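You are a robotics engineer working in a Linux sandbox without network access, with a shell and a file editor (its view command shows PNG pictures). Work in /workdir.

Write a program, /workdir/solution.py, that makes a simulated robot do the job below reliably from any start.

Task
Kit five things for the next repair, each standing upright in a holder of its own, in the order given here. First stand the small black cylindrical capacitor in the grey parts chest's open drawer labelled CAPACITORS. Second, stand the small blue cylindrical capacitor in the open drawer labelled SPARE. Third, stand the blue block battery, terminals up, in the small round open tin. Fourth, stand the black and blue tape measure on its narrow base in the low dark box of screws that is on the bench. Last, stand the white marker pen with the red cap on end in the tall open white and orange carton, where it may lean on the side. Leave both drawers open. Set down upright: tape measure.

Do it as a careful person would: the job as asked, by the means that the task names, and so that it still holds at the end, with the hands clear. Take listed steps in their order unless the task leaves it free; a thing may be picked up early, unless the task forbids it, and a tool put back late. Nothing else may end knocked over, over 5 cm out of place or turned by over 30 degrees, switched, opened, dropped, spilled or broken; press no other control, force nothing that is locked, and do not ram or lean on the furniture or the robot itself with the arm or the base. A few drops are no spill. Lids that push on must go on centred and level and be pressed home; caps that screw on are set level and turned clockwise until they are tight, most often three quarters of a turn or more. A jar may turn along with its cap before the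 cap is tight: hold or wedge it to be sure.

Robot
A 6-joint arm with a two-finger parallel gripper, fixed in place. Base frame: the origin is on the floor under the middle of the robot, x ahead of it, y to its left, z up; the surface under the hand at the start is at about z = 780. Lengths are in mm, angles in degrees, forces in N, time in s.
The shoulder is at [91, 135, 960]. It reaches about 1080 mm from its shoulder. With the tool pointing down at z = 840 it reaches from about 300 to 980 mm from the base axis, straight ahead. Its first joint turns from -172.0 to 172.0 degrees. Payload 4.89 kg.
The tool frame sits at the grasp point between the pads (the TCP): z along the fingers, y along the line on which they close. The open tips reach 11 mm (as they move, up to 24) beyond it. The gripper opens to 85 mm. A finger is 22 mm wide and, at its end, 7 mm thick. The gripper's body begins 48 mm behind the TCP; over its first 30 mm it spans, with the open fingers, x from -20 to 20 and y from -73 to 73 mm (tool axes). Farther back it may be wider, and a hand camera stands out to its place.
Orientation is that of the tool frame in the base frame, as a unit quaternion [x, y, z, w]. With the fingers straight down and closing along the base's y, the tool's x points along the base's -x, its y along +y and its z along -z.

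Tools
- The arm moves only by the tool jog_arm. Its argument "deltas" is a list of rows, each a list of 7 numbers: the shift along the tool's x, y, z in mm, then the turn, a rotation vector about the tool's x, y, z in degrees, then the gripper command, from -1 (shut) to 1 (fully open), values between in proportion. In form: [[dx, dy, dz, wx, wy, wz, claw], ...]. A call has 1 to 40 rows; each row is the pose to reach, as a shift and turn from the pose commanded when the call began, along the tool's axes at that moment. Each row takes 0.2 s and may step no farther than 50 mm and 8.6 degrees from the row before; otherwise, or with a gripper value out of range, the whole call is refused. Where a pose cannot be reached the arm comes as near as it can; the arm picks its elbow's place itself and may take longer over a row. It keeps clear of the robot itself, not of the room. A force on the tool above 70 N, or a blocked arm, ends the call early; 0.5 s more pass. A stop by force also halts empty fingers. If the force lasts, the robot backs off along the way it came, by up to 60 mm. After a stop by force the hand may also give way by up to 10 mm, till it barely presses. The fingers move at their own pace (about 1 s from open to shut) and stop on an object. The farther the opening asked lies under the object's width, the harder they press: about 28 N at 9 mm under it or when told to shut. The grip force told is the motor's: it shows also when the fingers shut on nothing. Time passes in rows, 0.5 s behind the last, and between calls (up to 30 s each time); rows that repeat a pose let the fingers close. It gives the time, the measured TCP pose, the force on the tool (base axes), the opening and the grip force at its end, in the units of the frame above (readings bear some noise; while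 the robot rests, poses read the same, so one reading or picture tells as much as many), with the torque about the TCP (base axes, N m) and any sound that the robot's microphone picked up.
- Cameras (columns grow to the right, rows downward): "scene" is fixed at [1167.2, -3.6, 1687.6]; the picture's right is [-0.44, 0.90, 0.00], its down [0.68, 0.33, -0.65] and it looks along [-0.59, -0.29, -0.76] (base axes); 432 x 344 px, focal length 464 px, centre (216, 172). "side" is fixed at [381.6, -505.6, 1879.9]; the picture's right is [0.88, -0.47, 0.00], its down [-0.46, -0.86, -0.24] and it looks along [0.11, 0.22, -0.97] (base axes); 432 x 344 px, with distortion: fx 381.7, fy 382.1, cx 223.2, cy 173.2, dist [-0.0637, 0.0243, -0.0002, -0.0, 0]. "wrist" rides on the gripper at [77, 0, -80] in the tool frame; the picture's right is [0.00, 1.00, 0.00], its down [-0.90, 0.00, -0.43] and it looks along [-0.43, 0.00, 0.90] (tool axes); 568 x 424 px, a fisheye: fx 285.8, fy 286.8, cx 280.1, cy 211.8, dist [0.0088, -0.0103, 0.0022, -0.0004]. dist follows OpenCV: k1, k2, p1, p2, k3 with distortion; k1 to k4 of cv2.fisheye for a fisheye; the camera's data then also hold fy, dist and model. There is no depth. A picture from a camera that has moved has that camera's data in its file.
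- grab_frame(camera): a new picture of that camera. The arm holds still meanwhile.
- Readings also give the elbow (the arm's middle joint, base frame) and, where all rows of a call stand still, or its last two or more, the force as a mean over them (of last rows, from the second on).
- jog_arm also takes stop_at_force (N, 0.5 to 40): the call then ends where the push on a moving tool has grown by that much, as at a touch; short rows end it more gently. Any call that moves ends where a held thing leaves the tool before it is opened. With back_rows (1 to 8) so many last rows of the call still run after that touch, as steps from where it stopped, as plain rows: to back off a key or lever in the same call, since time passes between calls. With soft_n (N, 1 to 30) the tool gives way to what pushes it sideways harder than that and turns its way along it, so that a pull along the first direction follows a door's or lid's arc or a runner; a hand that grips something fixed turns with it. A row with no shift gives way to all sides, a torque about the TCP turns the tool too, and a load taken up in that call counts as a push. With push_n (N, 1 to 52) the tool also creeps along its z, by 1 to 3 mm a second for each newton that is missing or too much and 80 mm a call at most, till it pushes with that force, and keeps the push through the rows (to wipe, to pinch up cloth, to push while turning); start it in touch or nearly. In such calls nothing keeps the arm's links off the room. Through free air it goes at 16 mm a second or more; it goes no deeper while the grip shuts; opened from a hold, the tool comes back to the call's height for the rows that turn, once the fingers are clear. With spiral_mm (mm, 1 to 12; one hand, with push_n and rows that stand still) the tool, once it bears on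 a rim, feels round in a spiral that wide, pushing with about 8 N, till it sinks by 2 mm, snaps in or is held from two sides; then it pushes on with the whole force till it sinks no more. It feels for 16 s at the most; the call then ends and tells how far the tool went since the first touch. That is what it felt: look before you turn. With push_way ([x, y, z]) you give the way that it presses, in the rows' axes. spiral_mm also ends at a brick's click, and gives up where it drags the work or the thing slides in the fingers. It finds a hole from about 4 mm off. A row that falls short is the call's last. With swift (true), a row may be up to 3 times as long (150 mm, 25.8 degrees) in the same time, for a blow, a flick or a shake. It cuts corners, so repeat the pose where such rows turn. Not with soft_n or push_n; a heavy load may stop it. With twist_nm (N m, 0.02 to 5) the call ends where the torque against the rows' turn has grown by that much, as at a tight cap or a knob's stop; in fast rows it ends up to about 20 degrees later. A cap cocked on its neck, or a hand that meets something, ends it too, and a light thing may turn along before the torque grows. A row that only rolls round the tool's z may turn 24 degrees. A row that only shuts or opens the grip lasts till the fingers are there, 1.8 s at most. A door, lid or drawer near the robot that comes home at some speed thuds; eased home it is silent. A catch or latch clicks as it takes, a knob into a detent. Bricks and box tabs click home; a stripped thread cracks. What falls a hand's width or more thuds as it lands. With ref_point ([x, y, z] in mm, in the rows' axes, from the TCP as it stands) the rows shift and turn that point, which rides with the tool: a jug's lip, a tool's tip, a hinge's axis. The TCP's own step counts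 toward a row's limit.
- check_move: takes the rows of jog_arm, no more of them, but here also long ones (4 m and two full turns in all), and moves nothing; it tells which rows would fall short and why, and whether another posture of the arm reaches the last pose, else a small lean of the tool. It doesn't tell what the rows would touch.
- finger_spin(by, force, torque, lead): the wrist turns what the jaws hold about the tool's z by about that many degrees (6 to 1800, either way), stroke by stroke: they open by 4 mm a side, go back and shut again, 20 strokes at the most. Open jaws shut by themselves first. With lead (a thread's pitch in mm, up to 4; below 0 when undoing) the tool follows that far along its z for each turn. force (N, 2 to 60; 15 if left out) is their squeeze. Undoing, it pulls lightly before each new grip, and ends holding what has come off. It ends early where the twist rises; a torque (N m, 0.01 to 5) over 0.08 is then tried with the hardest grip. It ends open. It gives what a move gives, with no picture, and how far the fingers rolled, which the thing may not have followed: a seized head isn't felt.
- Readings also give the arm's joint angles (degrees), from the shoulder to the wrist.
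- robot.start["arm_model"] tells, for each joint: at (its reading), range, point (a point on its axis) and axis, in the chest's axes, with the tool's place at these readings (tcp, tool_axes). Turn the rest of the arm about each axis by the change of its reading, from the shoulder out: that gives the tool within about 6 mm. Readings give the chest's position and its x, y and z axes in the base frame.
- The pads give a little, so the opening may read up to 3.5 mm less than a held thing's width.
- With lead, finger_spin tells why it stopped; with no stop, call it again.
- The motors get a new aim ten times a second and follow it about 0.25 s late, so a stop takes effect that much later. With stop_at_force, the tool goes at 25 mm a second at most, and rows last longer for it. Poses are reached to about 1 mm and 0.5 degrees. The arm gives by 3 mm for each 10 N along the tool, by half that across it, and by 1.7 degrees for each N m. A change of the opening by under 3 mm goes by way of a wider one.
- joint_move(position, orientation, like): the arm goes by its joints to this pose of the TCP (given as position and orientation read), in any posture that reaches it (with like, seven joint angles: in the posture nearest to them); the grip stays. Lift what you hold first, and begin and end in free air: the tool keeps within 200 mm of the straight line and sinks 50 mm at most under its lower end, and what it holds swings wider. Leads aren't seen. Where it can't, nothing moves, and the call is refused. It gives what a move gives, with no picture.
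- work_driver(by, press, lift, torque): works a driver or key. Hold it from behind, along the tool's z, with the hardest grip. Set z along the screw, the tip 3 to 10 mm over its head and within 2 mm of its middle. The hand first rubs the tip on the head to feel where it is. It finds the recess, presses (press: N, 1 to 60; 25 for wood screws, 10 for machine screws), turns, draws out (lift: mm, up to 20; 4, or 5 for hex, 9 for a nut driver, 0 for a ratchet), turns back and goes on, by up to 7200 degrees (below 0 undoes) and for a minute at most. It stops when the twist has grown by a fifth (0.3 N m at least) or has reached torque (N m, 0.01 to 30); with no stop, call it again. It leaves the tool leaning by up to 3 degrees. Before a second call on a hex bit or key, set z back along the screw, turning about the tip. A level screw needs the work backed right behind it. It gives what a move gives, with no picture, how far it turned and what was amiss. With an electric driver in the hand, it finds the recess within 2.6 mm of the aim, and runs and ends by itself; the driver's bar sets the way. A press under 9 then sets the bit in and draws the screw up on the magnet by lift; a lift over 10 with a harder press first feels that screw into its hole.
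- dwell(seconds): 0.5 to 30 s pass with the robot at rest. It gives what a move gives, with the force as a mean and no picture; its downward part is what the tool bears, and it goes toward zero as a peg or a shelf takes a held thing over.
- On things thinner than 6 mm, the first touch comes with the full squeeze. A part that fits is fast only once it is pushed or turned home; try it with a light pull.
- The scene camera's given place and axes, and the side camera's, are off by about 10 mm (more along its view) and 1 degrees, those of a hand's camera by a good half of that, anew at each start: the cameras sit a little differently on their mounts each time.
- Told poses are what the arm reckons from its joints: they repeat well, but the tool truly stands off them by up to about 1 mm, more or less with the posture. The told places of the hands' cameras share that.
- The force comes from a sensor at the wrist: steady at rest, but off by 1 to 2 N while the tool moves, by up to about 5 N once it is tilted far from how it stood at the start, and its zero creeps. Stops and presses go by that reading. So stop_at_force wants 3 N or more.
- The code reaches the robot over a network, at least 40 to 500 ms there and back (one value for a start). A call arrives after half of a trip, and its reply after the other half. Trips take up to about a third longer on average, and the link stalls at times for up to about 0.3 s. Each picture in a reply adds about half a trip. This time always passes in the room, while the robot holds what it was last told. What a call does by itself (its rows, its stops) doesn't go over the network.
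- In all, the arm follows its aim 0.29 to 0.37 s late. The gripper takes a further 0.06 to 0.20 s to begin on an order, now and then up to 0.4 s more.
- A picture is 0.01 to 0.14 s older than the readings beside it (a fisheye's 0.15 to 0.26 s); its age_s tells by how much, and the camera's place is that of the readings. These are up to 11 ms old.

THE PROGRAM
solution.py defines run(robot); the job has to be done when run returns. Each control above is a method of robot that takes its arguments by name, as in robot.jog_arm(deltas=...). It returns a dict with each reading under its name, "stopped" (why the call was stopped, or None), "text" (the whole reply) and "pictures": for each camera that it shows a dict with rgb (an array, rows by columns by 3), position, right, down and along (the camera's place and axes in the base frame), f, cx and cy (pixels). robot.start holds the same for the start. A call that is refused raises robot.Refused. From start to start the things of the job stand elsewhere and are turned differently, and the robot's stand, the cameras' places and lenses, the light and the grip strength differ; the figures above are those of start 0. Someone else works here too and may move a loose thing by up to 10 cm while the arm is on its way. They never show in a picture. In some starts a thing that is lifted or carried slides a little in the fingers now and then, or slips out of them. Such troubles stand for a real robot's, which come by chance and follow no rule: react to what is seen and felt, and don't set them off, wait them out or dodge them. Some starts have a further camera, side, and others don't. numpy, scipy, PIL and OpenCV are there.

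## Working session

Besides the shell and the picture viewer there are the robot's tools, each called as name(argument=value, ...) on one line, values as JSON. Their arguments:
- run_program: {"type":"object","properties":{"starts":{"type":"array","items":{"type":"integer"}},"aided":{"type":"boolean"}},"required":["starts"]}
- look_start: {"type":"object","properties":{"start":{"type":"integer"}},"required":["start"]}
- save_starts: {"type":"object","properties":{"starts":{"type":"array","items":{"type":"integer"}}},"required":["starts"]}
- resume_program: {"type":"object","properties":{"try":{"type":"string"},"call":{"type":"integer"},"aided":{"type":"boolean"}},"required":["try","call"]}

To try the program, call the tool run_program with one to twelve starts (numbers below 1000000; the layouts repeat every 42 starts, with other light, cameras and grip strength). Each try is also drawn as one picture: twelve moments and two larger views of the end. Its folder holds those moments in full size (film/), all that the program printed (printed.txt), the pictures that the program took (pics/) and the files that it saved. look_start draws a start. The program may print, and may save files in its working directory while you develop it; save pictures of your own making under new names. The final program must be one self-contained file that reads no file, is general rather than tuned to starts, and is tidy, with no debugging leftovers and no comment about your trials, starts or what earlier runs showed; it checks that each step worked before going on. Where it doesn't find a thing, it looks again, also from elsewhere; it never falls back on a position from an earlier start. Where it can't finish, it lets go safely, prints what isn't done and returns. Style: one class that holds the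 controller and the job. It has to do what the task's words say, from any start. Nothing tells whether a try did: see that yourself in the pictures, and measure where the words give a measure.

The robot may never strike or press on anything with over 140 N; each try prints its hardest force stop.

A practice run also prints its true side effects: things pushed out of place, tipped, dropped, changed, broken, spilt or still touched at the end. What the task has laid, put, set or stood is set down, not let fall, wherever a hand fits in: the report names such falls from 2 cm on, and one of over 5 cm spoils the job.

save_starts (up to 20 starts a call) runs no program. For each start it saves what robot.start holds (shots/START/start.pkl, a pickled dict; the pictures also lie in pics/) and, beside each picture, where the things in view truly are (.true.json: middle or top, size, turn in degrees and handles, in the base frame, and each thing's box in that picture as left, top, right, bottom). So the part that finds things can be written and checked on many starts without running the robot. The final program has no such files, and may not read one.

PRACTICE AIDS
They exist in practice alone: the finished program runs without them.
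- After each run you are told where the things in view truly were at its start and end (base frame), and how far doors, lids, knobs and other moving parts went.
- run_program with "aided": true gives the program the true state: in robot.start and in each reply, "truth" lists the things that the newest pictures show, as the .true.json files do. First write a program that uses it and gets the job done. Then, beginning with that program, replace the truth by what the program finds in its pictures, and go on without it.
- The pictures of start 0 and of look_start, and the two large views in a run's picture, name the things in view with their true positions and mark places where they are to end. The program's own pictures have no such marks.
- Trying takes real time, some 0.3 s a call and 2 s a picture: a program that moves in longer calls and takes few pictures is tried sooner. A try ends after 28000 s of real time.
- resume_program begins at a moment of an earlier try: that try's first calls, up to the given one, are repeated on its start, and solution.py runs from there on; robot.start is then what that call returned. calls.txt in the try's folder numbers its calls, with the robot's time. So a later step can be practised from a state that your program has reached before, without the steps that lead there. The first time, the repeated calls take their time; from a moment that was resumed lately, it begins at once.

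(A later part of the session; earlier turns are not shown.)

View /workdir/v/a.png

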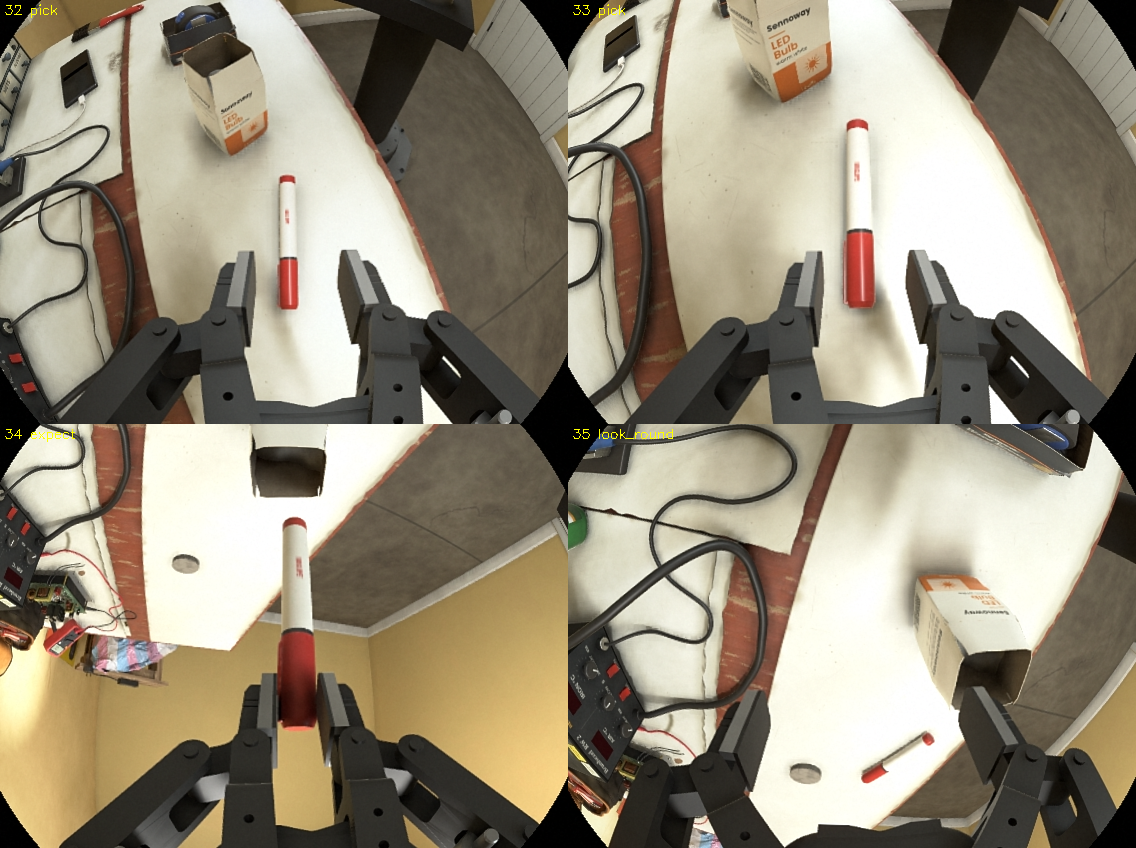

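```bash
cd /workdir && ls && wc -l src/core.py && cat build.sh && sed -n 1,330p src/core.py
```

```text
__pycache__
brief.sh
build.sh
cal.pkl
cal0.py
cal3.pkl
crop.py
data.py
data2.py
e1.py
e2.py
e3.py
e4.py
e5.py
ed.py
geo.py
lay.py
mont.py
moved.py
ov.py
pics
runs
shots
show.sh
sim.py
slides.py
solution.py
src
start0
sum.sh
t1.py
t10.py
t11.py
t12.py
t13.py
t14.py
t15.py
t16.py
t17.py
t18.py
t19.py
t2.py
t20.py
t21.pkl
t21.py
t22.py
t23.py
t24.py
t25.py
t26.py
t27.pkl
t27.py
t28.py
t29.py
t3.py
t30.py
t4.py
t5.py
t6.py
t7.py
t8.py
t9.py
tab.py
v
1183 src/core.py
#!/bin/bash
# ./build.sh [python config line]  -> development build;  ./build.sh final -> the program alone
cd /workdir
if [ "$1" = final ]; then cp src/core.py solution.py; else cat src/core.py src/tail.py | sed "s/^#CONFIG/$1/" > solution.py; fi
python3 -m py_compile solution.py && wc -l solution.py
"""Kits five things into their holders, guided by the wrist camera and the force sensor.

Lengths are in mm and angles in degrees, in the base frame.
A pose of the hand is [x, y, z, yaw, tilt, roll]: at tilt 0 the fingers point down and the
camera looks along the heading yaw; a positive tilt swings the fingers toward that heading.
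A place of a thing is [x, y, z, yaw]: the middle of its underside and the heading of its length.
The heading of a lying thing points from its foot to its top.
"""
import math
from types import SimpleNamespace as Record

import cv2
import numpy as np
from scipy.spatial.transform import Rotation

STEPS = (('black capacitor', 'CAPACITORS'), ('blue capacitor', 'SPARE'), ('battery', 'tin'),
         ('tape measure', 'screw box'), ('marker', 'carton'))
BENCH = 780.0
STRIP = 350.0
DRAWER_FLOOR = 121.0
DRAWER_RIM = 161.0
# How far someone else may move a loose thing.
STRAY = 100.0
# How far a thing can slide down in the fingers and still be held.
SLIDE = 28.0
UP = np.array([0.0, 0.0, 1.0])

# Survey stations: depth from the bench's edge, height, turn from facing the bench, tilt, roll.
STATIONS = ((170, 280, 25, -10, 0), (60, 260, -30, 0, 0), (230, 260, 0, -25, 0), (100, 280, 0, 10, 18),
            (230, 270, 40, -25, 0), (80, 280, -40, -10, -15), (200, 260, 0, -20, 0))
BACK_STATIONS = ((400, 270, 0, 10, 0), (430, 270, 0, 5, 0), (440, 380, 0, 28, 0))
# How high over an upright thing's foot the fingertips go, so that they fit its holder.
GRIP_HEIGHT = {'black capacitor': 5, 'blue capacitor': 5, 'battery': 30, 'tape measure': 41}
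# How far the hand eases up and the fingers open to let go, so that they do not wedge in a narrow holder.
RELEASE = {'battery': (0, 4.5), 'marker': (4, 3.5)}
# The colour that a thing shows over its holder, and the least share of its outline that it fills.
TELLTALE = {'battery': ('blue', 0.3), 'tape measure': ('blue', 0.03), 'marker': ('red', 0.06)}


class Kitter:
    """The controller and the job. InterruptedError means 'look and try again', RuntimeError 'give up'."""

    def __init__(self, robot):
        self.robot = robot
        self.reading = robot.start
        self.pose = np.zeros(6)
        self.pose = self.measured()
        self.home = self.pose.copy()
        self.grip = 85.0
        self.load = None
        self.mount = np.zeros(6)
        self.bench = None
        self.first = Record(views=[], things=[])
        self.things = {}
        self.shapes = self.catalogue()
        self.arm = self.build(robot.start['arm_model'], robot.start['chest position'])

    # Geometry

    @staticmethod
    def heading(yaw):
        return np.array([math.cos(math.radians(yaw)), math.sin(math.radians(yaw)), 0.0])

    @staticmethod
    def wrap(angle, period=360.0):
        return (angle + period / 2) % period - period / 2

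    @staticmethod
    def axes(pose):
        """The tool's axes at a pose, as columns."""
        return Rotation.from_euler('ZYX', [pose[3], 180 - pose[4], pose[5]], degrees=True).as_matrix()

    def frame(self, place):
        return np.array([self.heading(place[3]), self.heading(place[3] + 90), UP])

    def world(self, points, place):
        """Points given in the frame of a place, in the base frame."""
        return np.asarray(points, float) @ self.frame(place) + place[:3]

    def local(self, points, place):
        """Points given in the base frame, in the frame of a place."""
        return (points - place[:3]) @ self.frame(place).T

    @staticmethod
    def block(length, width, *heights):
        return np.array([(i * length / 2, j * width / 2, z) for i in (-1, 1) for j in (-1, 1) for z in heights])

    def rod(self, radius, *heights):
        return np.array([radius * self.heading(a) + z * UP for a in range(0, 360, 15) for z in heights])

    def catalogue(self):
        """The shape of each thing in each way that it can rest.

        parts: convex outlines that are darker or redder than what lies round them; levels: heights of their edges;
        size: length, width and height; period: the turn after which it looks the same (0 if round);
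        dark, blue, red: the range of the first part's mean colour; white: a part that is white;
        slack: how far a true edge may lie from the outline.
        """
        def shape(parts, levels, size, period, dark=(0, 1), blue=(0, 1), red=(0, 0.2), white=None):
            return Record(parts=parts, levels=levels, size=np.array(size, float), period=period, white=white,
                          tones=np.array([dark, blue, red]), cue='red' if red[0] else 'dark',
                          slack=0.7 + min(max(size), 100) / 90)

        def laid(points, middle, lift):
            return points[:, [2, 1, 0]] + [-middle, 0, lift]

        block, rod = self.block, self.rod
        can, cell = rod(8, 0, 25.3), block(25.5, 17, 0, 44.5)
        arch = [(34.6 * math.cos(a), 33 + 33.3 * math.sin(a)) for a in np.linspace(0, math.pi, 13)]
        case = np.vstack([[(x, y, z) for x, z in [(-34.6, 0), (34.6, 0)] + arch for y in (-15, 15)],
                          rod(26.5, -18.6, 18.6)[:, [0, 2, 1]] + 33 * UP])
        shapes = {name: {'up': shape([can], (0, 25.3), (16, 16, 36), 0, (0.38, 1), blue),
                         'side': shape([laid(can, 12.6, 8)], (8,), (25, 16, 16), 180, (0.45, 1), blue)}
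                  for name, blue in (('black capacitor', (0, 0.04)), ('blue capacitor', (0.08, 0.6)))}
        blue = (0.3, 1)
        shapes['battery'] = {
            'up': shape([cell], (0, 44.5), (26, 17.5, 48), 180, blue=blue),
            'edge': shape([laid(cell, 22.3, 12.8)], (0, 25.5), (45, 17.5, 26), 180, blue=blue),
            'side': shape([laid(cell[:, [1, 0, 2]], 22.3, 8.5)], (0, 17), (45, 26, 17.5), 180, blue=blue)}
        shapes['tape measure'] = {
            'up': shape([case], (0, 33, 50), (72, 32, 67), 180, (0.5, 1), (0.05, 0.5)),
            'side': shape([laid(case[:, [1, 0, 2]], 33.2, 16)], (1, 31), (67, 70, 32), 360, (0.4, 1), (0.05, 0.6))}
        shapes['marker'] = {
            'side': shape([laid(rod(8.3, 22, 66), 0, 9), laid(rod(7.4, -67, -61.6), 0, 9)], (9,),
                          (135, 18, 18), 360, red=(0.55, 1), white=laid(rod(8, -60, 18), 0, 9)),
            'up': shape([block(44, 44, 120, 136)], (), (18, 18, 135), 0)}
        shapes['tin'] = {'up': shape([rod(23.6, 0, 37.7)], (0, 37.7), (48, 48, 38), 0, (0.58, 1), (0, 0.05))}
        shapes['screw box'] = {'up': shape([np.vstack([block(106, 62, 0, 28), block(98, 54, 54)])], (0, 28, 54),
                                           (112, 72, 54), 180, (0.5, 1))}
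        shapes['carton'] = {'up': shape([block(49, 49, 119)], (119,), (62, 62, 120), 90, (0.45, 1), (0, 0.05))}
        for name, height in (('tin', 51), ('screw box', 70), ('carton', 138)):
            empty = shapes[name]['up']
            shapes[name]['filled'] = shape(empty.parts, empty.levels, (*empty.size[:2], height), empty.period,
                                           (0.25, 1), red=(0, 0.7))
        shapes['chest'] = {'up': shape([block(160, 291, 166)], (166,), (160, 291, 166), 180, (0.45, 1), (0.04, 0.6))}
        shapes['knob'] = {'up': shape([laid(rod(6.4, 0, 6.4), 3.2, 134)], (134,), (7, 13, 141), 0, (0.4, 1))}
        return shapes

    def thing(self, name, rest, place):
        """A loose thing, resting in some way at a place."""
        shape = self.shapes[name][rest]
        return Record(name=name, rest=rest, place=np.array(place, float), shape=shape, size=shape.size,
                      round=shape.period == 0, missed=False, found=-math.inf, steady=0, unclear=False)

    @staticmethod
    def fixture(place, size):
        """A fixed block that the hand has to keep clear of."""
        return Record(place=np.array(place, float), size=np.array(size, float), round=False, shape=None, missed=False)

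    def beside(self, thing, points):
        """How far the points lie from a thing's footprint, below zero within it."""
        corner = thing.size[0] / 2 if thing.round else 0
        beyond = np.abs(self.local(points, thing.place)[..., :2]) - thing.size[:2] / 2 + corner
        return np.linalg.norm(np.maximum(beyond, 0), axis=-1) + np.minimum(beyond.max(-1), 0) - corner

    # The arm

    def build(self, model, chest):
        """The arm's measures: upper arm, forearm and wrist link swing in an upright plane, set off to one side."""
        turning = np.any(model['axis'], axis=1)
        at, limits, point, axis = (np.array(model[key], float)[turning] for key in ('at', 'range', 'point', 'axis'))
        tool = (model['tcp'] - point[4]) @ axis[5]
        joints = self.local(np.vstack([point[1:4], model['tcp'] - tool * axis[5]]), np.r_[point[0], at[0]])
        return Record(base=point[0] + chest, tool=tool, offset=joints[3, 1], limits=limits + [10, -8],
                      lengths=np.linalg.norm(np.diff(joints[:, ::2], axis=0), axis=1))

    def measured(self):
        """The pose that the last reading tells."""
        upright = Rotation.from_matrix(self.axes([0, 0, 0, self.pose[3], 0, 0]))
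        turn = (upright.inv() * Rotation.from_quat(self.reading['orientation'])).as_euler('ZYX', degrees=True)
        return np.array([*self.reading['position'], self.pose[3] - turn[0], -turn[1], turn[2]])

    def rows(self, poses):
        """The poses as rows for jog_arm."""
        back = self.axes(self.pose).T
        return [[*map(float, back @ (pose[:3] - self.pose[:3])),
                 *map(float, Rotation.from_matrix(back @ self.axes(pose)).as_rotvec(degrees=True)),
                 float(self.grip / 42.5 - 1)] for pose in poses]

    def send(self, poses, **limits):
        """Runs through the poses and tells whether the hand got there."""
        for first in range(0, len(poses), 40):
            part = poses[first:first + 40]
            self.reading = self.robot.jog_arm(deltas=self.rows(part), **limits)
            self.pose = np.array(part[-1], float)
            error = self.measured() - self.pose
            short = bool(self.reading['stopped']) or np.linalg.norm(error[:3]) > 6
            self.pose += error * (1 if short else 0.5)
            if self.load:
                self.check_load()
            if short:
                return False
        return True

    def check_load(self):
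        """Notices when the held thing is gone."""
        load = self.load
        if self.reading['opening'] < load.width - 6 or 'left the tool' in (self.reading['stopped'] or ''):
            self.load = None
            load.thing.place[:2] = (self.pose[:3] + self.axes(self.pose) @ load.cloud.mean(0))[:2]
            raise InterruptedError(f'the {load.thing.name} slipped out of the fingers')

    def eased(self, goals, pace=1.0):
        """The rows' poses for straight legs through the goals, each begun and ended gently, and a rest."""
        poses = [self.pose]
        for goal in goals:
            start = poses[-1]
            way = np.array(goal, float) - start
            rows = max(np.linalg.norm(way[:3]) / 45 / pace, np.linalg.norm(way[3:]) / 7.5)
            steps = np.ones(1) if rows < 0.3 else np.r_[0.3, 0.7, np.ones(max(math.ceil(rows) - 2, 0)), 0.7, 0.3]
            poses += [start + share * way for share in np.cumsum(steps) / steps.sum()]
        return poses[1:] + poses[-1:] * 2

    def move(self, *goals, pace=1.0):
        if not self.send(self.eased(goals, pace)):
            raise InterruptedError('the arm did not get there')

    def creep(self, z, step=5.0, force=6.0):
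        """Goes slowly up or down to a height and tells whether it met something on the way."""
        count = max(1, math.ceil(abs(z - self.pose[2]) / step))
        heights = np.linspace(self.pose[2], z, count + 1)[1:]
        return not self.send([self.at_height(self.pose, h) for h in heights], stop_at_force=force)

    def set_grip(self, opening):
        self.grip = min(opening, 85.0)
        self.send([self.pose] * 3)

    @staticmethod
    def at_height(pose, z):
        return np.r_[pose[:2], z, pose[3:]]

    def bearing(self, point):
        """The heading of a point from the arm's first joint."""
        return math.degrees(math.atan2(point[1] - self.arm.base[1], point[0] - self.arm.base[0]))

    def wrist(self, pose):
        """Points along the wrist's links with the hand at a pose, or None where that is out of easy reach."""
        arm, (upper, fore, link) = self.arm, self.arm.lengths
        centre = pose[:3] - arm.tool * self.axes(pose)[:, 2]
        radius = np.linalg.norm((centre - arm.base)[:2])
        plane = np.r_[arm.base, self.bearing(centre) - math.degrees(math.asin(min(arm.offset / radius, 1)))]
        turn = Rotation.from_matrix(self.frame(plane) @ self.axes(pose) @ self.axes(np.zeros(6)).T)
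        pitch, bend, spin = turn.as_euler('YXZ', degrees=True)
        joint = self.local(centre, plane) - link * self.heading(-pitch)[[0, 2, 1]]
        cosine = (joint[0] ** 2 + joint[2] ** 2 - upper ** 2 - fore ** 2) / (2 * upper * fore)
        elbow = math.acos(np.clip(cosine, -1, 1))
        lean = math.atan2(joint[0], joint[2]) - math.atan2(fore * math.sin(elbow), upper + fore * math.cos(elbow))
        angles = np.array([plane[3], math.degrees(lean), math.degrees(elbow), math.degrees(lean + elbow) - pitch,
                           90 - bend, plane[3] - pose[3] + self.wrap(pose[3] - plane[3] - spin)])
        if radius < arm.offset + 20 or np.any((angles < arm.limits[:, 0]) | (angles > arm.limits[:, 1])):
            return None
        inner, outer = self.world([joint * [1, 0, 1], joint], plane)
        return np.vstack([np.linspace(inner, outer, 4), np.linspace(outer, centre, 3)])

    def reaches(self, pose):
        return self.wrist(pose) is not None

    # Room for the hand

    @staticmethod
    def tip(opening):
        """How far the fingertips stand beyond the TCP."""
        return math.sqrt(57.5 ** 2 - (opening / 2 - 5.7) ** 2) - 33

    def hand(self, opening):
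        """Points on and between the fingers, on the gripper's body and on the camera, in the tool frame."""
        inner, tip = opening / 2, self.tip(opening)
        outer, back = 62 + opening / 12, -63 - opening / 3.5
        finger = [(11, inner + 7.5, tip), (11, inner + 18, tip - 24), (14, inner + 31, tip - 47), (20, outer, back),
                  (20, outer, back - 10)]
        points = [(i * x, j * y, z) for a, b in zip(finger, finger[1:]) for x, y, z in np.linspace(a, b, 4)
                  for i in (-1, 1) for j in np.linspace(-1, 1, 9)]
        points += [(0, j * y, z) for _, y, z in finger for j in np.linspace(-1, 1, 5)]
        points += [(x, y, -60) for x in (-20, 0, 20) for y in range(-30, 31, 15)]
        points += [42 * self.heading(a) + z * UP for a in range(0, 360, 30) for z in range(-85, -290, -20)]
        points += [(x, y, z) for x in (-56, -38) for y in (-18, 0, 18) for z in (-58, -85, -112)]
        points += [(x, y, z) for x in (58, 80, 104) for y in (-18, 0, 18) for z in (-68, -90, -115)]
        return np.array(points, float)

    def burden(self):
        """Points on the hand and on what it holds."""
        return np.vstack([self.hand(self.load.width), self.load.cloud]) if self.load else self.hand(self.grip)

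    def obstacles(self, skip=()):
        return [thing for thing in self.things.values()
                if not any(thing is other for other in skip) and not (self.load and thing is self.load.thing)]

    def gap(self, points, skip=()):
        """The least distance from the points to any known thing."""
        return min((np.maximum(self.beside(thing, points), points[:, 2] - thing.place[2] - thing.size[2]).min()
                    for thing in self.obstacles(skip)), default=99.0)

    def clear_height(self, start, goal):
        """The lowest height of the TCP at which hand and load pass over everything on a leg.

        Loose things get room to have strayed, except where the hand is down beside them already.
        """
        way, cloud = goal - start, self.burden()
        count = 2 + int(np.linalg.norm(way[:2]) / 20 + np.linalg.norm(way[3:]) / 10)
        points = np.vstack([cloud @ self.axes(pose).T + [*pose[:2], 0] for pose in np.linspace(start, goal, count)])
        now = cloud @ self.axes(self.pose).T + self.pose[:3]
        least = np.full(len(points), BENCH + (SLIDE + 3 if self.load else 145))
        for thing in self.obstacles():
            distance, top = self.beside(thing, points), thing.place[2] + thing.size[2]
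            least = np.maximum(least, (top + (SLIDE + 4 if self.load else 20)) * (distance < 15))
            if thing.shape:
                margin = self.beside(thing, now[now[:, 2] < top]).min(initial=STRAY + 10) - 5
                least = np.maximum(least, (top + 10) * (distance < margin))
        return (least - points[:, 2]).max()

    def above(self, pose):
        """A pose, raised until it is clear of all things."""
        return self.at_height(pose, max(pose[2], self.clear_height(pose, pose)))

    def route(self, *goals):
        """Poses that lead over all things from here through the goals, each stretch no higher than it needs."""
        stops = [self.pose]
        for goal in goals:
            stops += list(np.linspace(stops[-1], goal, 2 + int(np.linalg.norm((goal - stops[-1])[:2]) / 160))[1:])
        heights = [self.clear_height(start, end) for start, end in zip(stops, stops[1:])]
        return list(map(self.at_height, stops, np.maximum(heights[:1] + heights, heights + heights[-1:])))

    def reachable(self, poses):
        """Whether the arm can follow straight legs through the poses."""
        between = [pose for a, b in zip(poses, poses[1:]) for pose in np.linspace(a, b, 4)[1:]]
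        return all(self.reaches(pose) for pose in poses[:1] + between)

    def path(self, goal):
        """Poses that lead over all things straight to a pose, or to above it where that lies lower."""
        z = self.clear_height(self.pose, goal)
```

```bash
cd /workdir && sed -n 330,760p src/core.py
```

```text
        z = self.clear_height(self.pose, goal)
        return [self.at_height(self.pose, z)] * int(z > self.pose[2]) + [self.at_height(goal, max(z, goal[2]))]

    def travel(self, goal):
        self.move(*self.path(goal))

    def peer(self, poses):
        """Goes to the first of some viewpoints that lies within reach, and tells whether it did."""
        for pose in poses:
            path = self.path(pose)
            if self.reaches(path[-1]):
                return self.send(self.eased(path))
        return False

    def choose(self, options, opening, skip=(), accept=None, least=1.5):
        """The cheapest option whose pose lies within reach and leaves the least room, or more, round the hand."""
        for option in options:
            option.gap = self.gap(self.hand(opening(option)) @ self.axes(option.pose).T + option.pose[:3], skip)
            option.cost -= min(option.gap, 12) + 8 * min(option.gap - 3, 0)
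        for option in sorted(options, key=lambda option: option.cost):
            if (option.gap > least and self.reaches(option.pose) and self.gap(self.wrist(option.pose)) > 65
                    and self.reaches(self.above(option.pose)) and (accept is None or accept(option))):
                return option
        return None

    def yaws(self, point, step, phase=0.0):
        """The headings of the hand, a step apart, that the wrist can take at a point."""
        bearing = self.bearing(point)
        first = bearing - 180 + (phase - bearing + 180) % step
        return np.arange(first, bearing + 150, step)

    def room(self, points):
        """How far points on the bench lie from its edges and from anything on it."""
        cells = (self.local(points, self.bench.place)[..., :2] - self.bench.corner) / 4
        room = self.sample(self.bench.room, cells)
        return np.min([room] + [self.beside(thing, points) for thing in self.obstacles()], axis=0)

    def strip(self, cell):
        """A grid over the front strip of the bench, where the loose things are."""
        return self.grid(self.bench.place, (STRIP / 2 + 10, self.bench.length / 2), cell)

    def grid(self, place, half, cell):
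        """A level grid of points round a place."""
        x, y = np.meshgrid(*(np.arange(-h, h + cell, cell) for h in half))
        return self.world(np.dstack([x, y, 0 * x]), place)

    # Pictures

    def shoot(self):
        """A wrist picture, with the pose and the opening that go with it."""
        picture = self.robot.grab_frame(camera='wrist')['pictures']['wrist']
        return picture, self.pose.copy(), self.reading['opening']

    def look(self):
        """A new view. Loose things that it should show plainly, but does not, are marked as missed."""
        view = self.view(*self.shoot())
        for thing in self.obstacles():
            if thing.shape and self.reading['time_s'] > thing.found + 90 and self.in_sight(thing, view):
                same = self.thing(thing.name, thing.rest, thing.place)
                self.fit(same, [view], (3, 1))
                thing.missed = self.score(same, [view]) < 0.55
        return view

    def in_sight(self, thing, view):
        """Whether a thing is near and nothing known hides it from a view."""
        line = self.outline(view, self.world(thing.shape.parts[0], thing.place))
        if line is None or len(line.points) < 40 or np.linalg.norm(thing.place[:2] - view.eye[:2]) > 330:
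            return False
        return self.gap(np.linspace(line.points[::4], view.eye, 30)[2:].reshape(-1, 3), [thing]) > 0

    def view(self, picture, pose, opening):
        """A picture with its camera, its colour cues against the bench's white, and a mask of the fingers."""
        left, _, right = np.linalg.svd(np.array([picture['right'], picture['down'], picture['along']]).T)
        told = left @ right
        view = Record(eye=picture['position'] + told @ self.mount[:3],
                      axes=told @ Rotation.from_rotvec(self.mount[3:], degrees=True).as_matrix(),
                      centre=np.array([picture['cx'], picture['cy']]), focal=np.array([picture['f'], picture['fy']]),
                      lens=[*picture['dist'][::-1], 1], grey=cv2.cvtColor(picture['rgb'], cv2.COLOR_RGB2GRAY))
        rgb = cv2.GaussianBlur(picture['rgb'].astype(np.float32), (0, 0), 0.6)
        least = rgb.min(2)
        low, high = np.percentile(least, [80, 97])
        red, green, blue = (rgb / rgb[(least >= low) & (least <= high)].mean(0)).transpose(2, 0, 1)
        view.ink = np.clip(1 - np.minimum(red, np.minimum(green, blue)), 0, 1)
        view.blue = np.clip(2.5 * (blue - red) / (blue + red + 0.15), 0, 1)
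        view.red = np.clip(2 * (red - green) / (red + green + 0.15), 0, 1)
        view.dark = np.clip(view.ink - view.red, 0, 1)
        rows, columns = np.indices(least.shape)
        view.seen = np.float32(np.hypot(columns - picture['cx'], rows - picture['cy']) < 1.04 * picture['f'])
        inner, tip = opening / 2, self.tip(opening)
        limbs = ([(13, inner - 1.5, tip + 2), (13, inner + 9, tip + 2), (15, inner - 1.5, tip - 50),
                  (16, inner + 33, tip - 48)],
                 [(18, inner + 8, tip - 36), (18, inner + 36, tip - 44), (22, 68, -75), (22, 0, -60)])
        hidden = [np.array([(i * x, side * y, z) for x, y, z in limb for i in (-1, 1)])
                  for limb in limbs for side in (-1, 1)]
        for corners in hidden + ([self.load.cloud] if self.load else []):
            points = np.linspace(corners[:, None], corners[None], 4).reshape(-1, 3) @ self.axes(pose).T + pose[:3]
            cv2.fillConvexPoly(view.seen, cv2.convexHull(np.int32(self.project(view, points))), 0)
        return view

    @staticmethod
    def project(view, points):
        """The pixels at which the fisheye sees the points."""
        ray = (points - view.eye) @ view.axes
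        radius = np.hypot(ray[..., 0], ray[..., 1]) + 1e-9
        angle = np.arctan2(radius, ray[..., 2])
        scale = angle * np.polyval(view.lens, angle ** 2) / radius
        return view.centre + view.focal * ray[..., :2] * scale[..., None]

    @staticmethod
    def rays(view, pixels):
        """The directions of the pixels, in the camera's frame."""
        flat = (pixels - view.centre) / view.focal
        angle = radius = np.linalg.norm(flat, axis=1, keepdims=True) + 1e-9
        for _ in range(6):
            angle = radius / np.polyval(view.lens, angle ** 2)
        return np.hstack([flat / radius * np.sin(angle), np.cos(angle)])

    @staticmethod
    def sample(image, pixels):
        where = np.float32(pixels).reshape(-1, pixels.shape[-2], 2)
        return cv2.remap(image, where, None, cv2.INTER_LINEAR).reshape(pixels.shape[:-1])

    def least_ink(self, views, points):
        """The least ink that any view shows at the points; 1 where none sees them."""
        ink = np.ones(points.shape[:-1], np.float32)
        for view in views:
            pixels = self.project(view, points)
            ink = np.minimum(ink, np.where(self.sample(view.seen, pixels) > 0.99, self.sample(view.ink, pixels), 1))
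        return ink

    def calibrate(self, views):
        """Finds how the camera sits on its mount, so that the rays to matching features meet."""
        sift, matcher, features = cv2.SIFT_create(contrastThreshold=0.02), cv2.BFMatcher(), []
        for view in views:
            keys, codes = sift.detectAndCompute(view.grey, cv2.erode(np.uint8(view.seen), np.ones((25, 25), np.uint8)))
            features.append((self.rays(view, np.array([key.pt for key in keys])), codes))
        pairs = [(i, j, features[i][0][best.queryIdx], features[j][0][best.trainIdx])
                 for i in range(len(views)) for j in range(i) if np.linalg.norm(views[i].eye - views[j].eye) > 30
                 for best, second in matcher.knnMatch(features[i][1], features[j][1], k=2)
                 if best.distance < 0.75 * second.distance]
        if len(pairs) < 100:
            raise RuntimeError('the pictures have too little in common to set up the camera')
        first, second, rays1, rays2 = map(np.array, zip(*pairs))
        eyes, axes = np.array([view.eye for view in views]), np.array([view.axes for view in views])

        def misses(unknown):
            jitter = unknown[6:].reshape(-1, 6)
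            eye = eyes + axes @ unknown[:3] + jitter[:, :3]
            turn = axes @ Rotation.from_rotvec(unknown[3:6] + jitter[:, 3:], degrees=True).as_matrix()
            base = eye[second] - eye[first]
            ray1, ray2 = np.einsum('nij,nj->ni', turn[first], rays1), np.einsum('nij,nj->ni', turn[second], rays2)
            normal1, normal2 = np.cross(base, ray1), np.cross(base, ray2)
            return views[0].focal[0] * (normal1 * ray2).sum(1) / np.sqrt((normal1 ** 2 + normal2 ** 2).sum(1))

        spread = np.r_[7, 7, 10, [0.7] * 3, np.tile([0.5] * 3 + [0.17] * 3, len(views))]
        unknown = np.zeros(len(spread))
        for scale in (6, 4, 2, 1, 0.6, 0.5, 0.5):
            miss = misses(unknown)
            weight = (np.abs(miss) < 5 * scale) / np.hypot(scale, miss)
            slope = np.array([(misses(unknown + step) - miss) * weight / 1e-3 for step in 1e-3 * np.eye(len(spread))])
            unknown -= np.linalg.solve(slope @ slope.T + np.diag(spread ** -2.0),
                                       slope @ (miss * weight) + unknown / spread ** 2)
        self.mount += unknown[:6]

    # Finding things by their outlines

    def outline(self, view, points):
        """Points round the silhouette of a convex part that the view sees, their pixels and outward normals."""
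        ray = (points - view.eye) @ view.axes
        if ray[:, 2].min() < 10:
            return None
        corners = cv2.convexHull(np.float32(ray[:, :2] / ray[:, 2:]), returnPoints=False).ravel()
        ring = points[np.r_[corners, corners[0]]]
        run = np.r_[0, np.cumsum(np.linalg.norm(np.diff(self.project(view, ring), axis=0), axis=1))]
        stops = (np.arange(48) + 0.5) / 48 * run[-1]
        rim, ahead = (np.stack([np.interp(at, run, column) for column in ring.T], 1) for at in (stops, stops + 0.05))
        pixels = self.project(view, rim)
        along = self.project(view, ahead) - pixels
        normals = along[:, ::-1] * [1, -1] / (np.linalg.norm(along, axis=1, keepdims=True) + 1e-9)
        seen = self.sample(view.seen, pixels) > 0.99
        if seen.sum() < 12:
            return None
        return Record(view=view, points=rim[seen], pixels=pixels[seen], normals=normals[seen], middle=pixels.mean(0))

    def outlines(self, views, parts):
        return [line for view in views for part in parts if (line := self.outline(view, part))]

    def contrast(self, line, cue, reach):
        """The fall of a cue outward across an outline, at half-pixel offsets from it, and its value outside."""
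        offsets = np.arange(-reach - 1.5, reach + 1.6, 0.5)[:, None]
        cut = self.sample(getattr(line.view, cue), line.pixels[:, None] + line.normals[:, None] * offsets)
        outside = (cut[:, 4:-2] + cut[:, 5:-1] + cut[:, 6:]) / 3
        return (cut[:, :-6] + cut[:, 1:-5] + cut[:, 2:-4]) / 3 - outside, outside

    def fit(self, thing, views, spans):
        """Shifts and turns a thing until its outlines lie on the edges in the views."""
        swing = 0 if thing.round else 115 / np.linalg.norm(thing.size[:2])
        reach = 24
        for span in spans:
            lines = self.outlines(views, [self.world(part, thing.place) for part in thing.shape.parts])
            if not lines:
                return
            edges = np.clip(np.vstack([self.contrast(line, thing.shape.cue, reach)[0] for line in lines]), -0.1, 0.4)
            slopes = np.vstack([np.stack([
                ((self.project(line.view, line.points + nudge) - line.pixels) * line.normals).sum(1)
                for nudge in ([1, 0, 0], [0, 1, 0], np.cross(np.radians(UP), line.points - thing.place[:3]))], 1)
                for line in lines])
            steps = np.linspace(-span, span, 9)
            changes = np.array(np.meshgrid(steps, steps, np.unique(steps * swing))).reshape(3, -1)
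            columns = np.clip(2 * (slopes @ changes + reach), 0, 4 * reach)
            where = np.dstack([columns, np.indices(columns.shape)[0]])
            thing.place[[0, 1, 3]] += changes[:, self.sample(edges, where).mean(0).argmax()]

    def mean_inside(self, lines, cue):
        """The mean of a cue within the outlines."""
        total = count = 0
        for line in lines:
            pixels = line.middle + np.array([0.3, 0.55, 0.8])[:, None, None] * (line.pixels - line.middle)
            seen = self.sample(line.view.seen, pixels) + 1e-3
            total, count = total + (self.sample(getattr(line.view, cue), pixels) * seen).sum(), count + seen.sum()
        return total / count

    def score(self, thing, views):
        """From 0 to 1: the share of a thing's outlines that lies on edges, less for each wrong colour."""
        shape = thing.shape
        main, *others = (self.outlines(views, [self.world(part, thing.place)]) for part in shape.parts)
        if not main:
            return 0.0
        shares = []
        for line in sum(others, main):
            pixel = np.linalg.norm(line.points - line.view.eye, axis=1).mean() / line.view.focal[0]
            fall, outside = self.contrast(line, shape.cue, max(1, round(2 * shape.slack / pixel) / 2))
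            shares += list(np.clip((fall / (0.16 * np.clip(1.1 - outside, 0.45, 1))).max(1), -0.3, 1))
        colour = np.array([self.mean_inside(main, cue) for cue in ('dark', 'blue', 'red')])
        wrong = np.abs(colour - np.clip(colour, *shape.tones.T)).sum()
        if shape.white is not None and (white := self.outlines(views, [self.world(shape.white, thing.place)])):
            wrong += max(self.mean_inside(white, 'ink') - 0.42, 0)
        return max(np.mean(shares), 0) * max(1 - wrong / 0.25, 0)

    def proposals(self, shape, views, points, allowed):
        """The places on a 2 mm grid where edges and colour, seen from above, best match a shape."""
        cue = ('dark', 'blue', 'red')[np.argmax(shape.tones[:, 0] * [1, 2, 2])]
        fields = []
        for level in shape.levels:
            total = np.zeros((4, *points.shape[:2]), np.float32)
            for view in views:
                pixels = self.project(view, points + level * UP)
                down, across = np.gradient(cv2.GaussianBlur(self.sample(getattr(view, shape.cue), pixels), (0, 0), 0.7))
                norm = np.hypot(down, across) + 0.07
                seen = self.sample(view.seen, pixels) > 0.99
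                total += np.array([across / norm, down / norm, self.sample(getattr(view, cue), pixels), seen]) * seen
            fields.append(total[:3] / np.maximum(total[3], 1))
        half = int(np.linalg.norm(shape.size[:2]) / 4) + 3
        best, turns = np.zeros(allowed.shape, np.float32), np.zeros(allowed.shape)
        for turn in range(0, shape.period or 1, 6):
            edge, tones = 0, []
            for level, field in zip(shape.levels, fields):
                for part in shape.parts:
                    section = self.world(part[np.abs(part[:, 2] - level) < 0.5], [0, 0, 0, turn])[:, :2]
                    mask = np.zeros((2 * half + 1,) * 2, np.float32)
                    cv2.fillConvexPoly(mask, cv2.convexHull(np.int32(8 * section + 16 * half)), 1, shift=4)
                    down, across = np.gradient(mask)
                    edge += (cv2.filter2D(field[0], -1, across) + cv2.filter2D(field[1], -1, down)
                             ) / np.hypot(down, across).sum()
                    tones.append(cv2.filter2D(field[2], -1, mask / mask.sum()))
            match = edge * np.minimum(np.mean(tones, axis=0), 0.45) * allowed
            turns[match > best] = turn
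            best = np.maximum(best, match)
        way = points[0, 1] - points[0, 0]
        places = []
        while len(places) < 16 and best.max() > 0:
            cell = np.unravel_index(best.argmax(), best.shape)
            places.append(np.r_[points[cell], math.degrees(math.atan2(way[1], way[0])) + turns[cell]])
            cv2.circle(best, (int(cell[1]), int(cell[0])), max(5, int(shape.size[1] / 10)), 0, -1)
        return places

    def sightings(self, name, rests, views, points, skip=()):
        """Places on a grid, off the known things, where a thing may be, with their scores, the best first."""
        known = [other for other in self.obstacles(skip)
                 if other.shape and not other.missed and abs(other.place[2] - points[0, 0, 2]) < 20]

        def vacant(spots):
            return np.all([np.ones(spots.shape[:-1])] + [self.beside(other, spots) > 3 for other in known], axis=0)

        found = []
        for rest in rests:
            for place in self.proposals(self.shapes[name][rest], views, points, vacant(points)):
                thing = self.thing(name, rest, place)
                self.fit(thing, views, (5, 4, 2, 0.6))
                lines = self.outlines(views, [self.world(part, thing.place) for part in thing.shape.parts])
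                seen = sum(len(line.points) for line in lines) / len(thing.shape.parts)
                thing.score = self.score(thing, views) * min(seen / 38, 1) * vacant(thing.place[:3])
                found.append(thing)
        return sorted(found, key=lambda thing: -thing.score)

    def around(self, point, radius):
        return self.grid(np.r_[point[:3], self.bench.place[3]], (radius, radius), 2)

    def rests(self, thing):
        """The ways in which a thing may be resting by now."""
        return [rest for rest, shape in self.shapes[thing.name].items()
                if shape.levels and (thing.name in dict(STEPS) or rest == thing.rest)]

    def confirm(self, thing, views):
        """Refines a thing's place in new views, and tells whether it is still there.

        The more often a search has found the thing unmoved, the poorer the match may be.
        """
        same = self.thing(thing.name, thing.rest, thing.place)
        self.fit(same, views, (4, 1.5, 0.5))
        score = self.score(same, views)
        rival = self.best_sighting(thing, views, [self.around(thing.place, 45 if score > 0.7 else STRAY + 10)])
        if score + 0.25 * thing.steady < max(0.45, rival.score - 0.12):
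            return False
        thing.missed = False
        if score > 0.45:
            thing.place = same.place
        return True

    def shows(self, view, points, cue):
        """The share of a convex part's silhouette that has a clear colour."""
        mask = np.zeros_like(view.seen)
        cv2.fillConvexPoly(mask, cv2.convexHull(np.int32(self.project(view, points))), 1)
        mask *= view.seen
        return (mask * (getattr(view, cue) > 0.4)).sum() / (mask.sum() + 1)

    # The survey

    def find_bench(self, views):
        """Finds the straight edge of the white bench top that faces the robot."""
        points = self.grid([550, 0, BENCH, 0], (500, 800), 4)
        white = np.uint8(self.least_ink(views, points) < 0.3)
        white = cv2.morphologyEx(white, cv2.MORPH_OPEN, np.ones((7, 7), np.uint8))
        count, labels = cv2.connectedComponents(white)
        patches = [patch for label in range(1, count) if len(patch := points[labels == label]) > 5000]
        if not patches:
            raise RuntimeError('no bench in sight')
        top = min(patches, key=lambda patch: np.linalg.norm(patch, axis=1).min())

        def edge_length(yaw):
            depth = top @ self.heading(yaw)
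            return (depth < depth.min() + 16).sum() * (depth.min() > 150)

        yaw = max(np.arange(-100, 100, 0.5), key=edge_length)
        depth, along, _ = self.local(top, np.array([0, 0, 0, yaw])).T
        front = depth.min()
        first, last = along.min() - 10, min(along.max() + 10, math.sqrt(950 ** 2 - front ** 2))
        middle = self.world([front + STRIP / 2, (first + last) / 2, BENCH], [0, 0, 0, yaw])
        self.bench = Record(place=np.r_[middle, yaw], length=last - first)

    def station(self, along, depth, height, turn, tilt, roll):
        """A pose over the bench, by the distances from its right end and from its front edge."""
        point = self.world([depth - STRIP / 2, along - self.bench.length / 2, height], self.bench.place)
        return np.r_[point, self.bench.place[3] + turn, tilt, roll]

    def visit(self, alongs, stations):
        """Pictures from those stations that the arm reaches."""
        return [self.shoot() for along, station in zip(alongs, stations) if self.peer([self.station(along, *station)])]

    def sweep(self, shift=0):
        """Pictures of the whole front strip, from many sides."""
        return self.visit(np.linspace(self.bench.length - 280, 110, len(STATIONS)), np.roll(STATIONS, shift, axis=0))

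    def survey(self):
        """Finds the bench, sets up the camera, and finds the drawers, the things and their holders."""
        shots = []
        for bearing in (-60, -25, 10):
            self.travel(np.r_[480 * self.heading(bearing) + (BENCH + 380) * UP, bearing, -15, 0])
            shots.append(self.shoot())
        self.find_bench([self.view(*shot) for shot in shots])
        shots += self.sweep()
        back = self.visit(180 + np.array([-70, 70, 0]), BACK_STATIONS)
        self.calibrate([self.view(*shot) for shot in shots + back])
        front, alongs = [self.view(*shot) for shot in shots], list(np.arange(330, self.bench.length, 150))
        while not self.find_drawers(back := [self.view(*shot) for shot in back]):
            if not alongs:
                raise RuntimeError('the two open drawers were not found')
            back = self.visit(alongs.pop(0) + np.array([-70, 70, 0]), BACK_STATIONS)
        free = np.uint8(self.least_ink(front + back, self.strip(4)) < 0.35)
        self.bench.room = 4 * cv2.distanceTransform(np.pad(free, 1), cv2.DIST_L2, 5)[1:-1, 1:-1]
        self.bench.corner = self.local(self.strip(4)[0, 0], self.bench.place)[:2]
        shifts = [3, 5]
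        while missing := self.find_loose(front):
            if not shifts:
                raise RuntimeError('not found: ' + ', '.join(missing))
            front += [self.view(*shot) for shot in self.sweep(shifts.pop())]
        self.first = Record(views=front + back, things=[self.thing(thing.name, thing.rest, thing.place)
                                                        for thing in self.obstacles() if thing.shape])

    def find_loose(self, views):
        """Finds the loose things, the surest first and the doubtful ones up close, and names those still missing."""
        def search(name):
            return self.sightings(name, ['side' if name == 'marker' else 'up'], views, self.strip(2))

        def apart(thing, others):
            return all(self.beside(other, thing.place[:3]) > 3 and self.beside(thing, other.place[:3]) > 3
                       for other in others if other.shape)

        names = [name for step in STEPS for name in step if name not in self.things]
        for lead in sorted((lead for name in names for lead in search(name)[:1]), key=lambda lead: -lead.score):
            sure = lead.score > 0.85 and apart(lead, self.obstacles())
            tried, best = [], lead if sure else Record(score=0.0)
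            for thing in [] if sure else search(lead.name):
                if best.score < 0.8 and len(tried) < 3 and thing.score > 0.4 and apart(thing, self.obstacles() + tried):
                    tried.append(thing)
                    best = max(best, self.inspect(thing, thing.place, STRAY + 10), key=lambda sighting: sighting.score)
            if best.score > 0.6:
                self.things[best.name] = best
        return [name for name in names if name not in self.things]

    def find_drawers(self, views):
        """Finds the chest's top and the knobs that stand out from it, and reads the labels over them."""
        if not views:
            return False
        inward = self.bench.place[3]
        ahead = np.mean([view.eye for view in views], axis=0) + 330 * self.heading(inward)
        chests = self.sightings('chest', ['up'], views, self.around(np.r_[ahead[:2], BENCH], 260))
        if not chests or chests[0].score < 0.45:
            return False
        chest = chests[0]
        yaw = chest.place[3] = inward + self.wrap(chest.place[3] - inward, 180)
        front = np.r_[self.world([-200, 0, 0], chest.place), yaw]
        knobs = []
        for knob in self.sightings('knob', ['up'], views, self.grid(front, (40, 130), 2)):
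            if knob.score > 0.55 and all(np.linalg.norm(knob.place[:2] - other.place[:2]) > 70 for other in knobs):
                knobs.append(knob)
        if len(knobs) < 2:
            return False
        places = [np.r_[self.world([66, 0, 0], np.r_[knob.place[:3], yaw]), yaw] for knob in knobs[:2]]
        short, long = sorted(places, key=lambda place: self.word_length(views[:2], place))
        self.things['chest'] = self.fixture(chest.place, chest.size)
```

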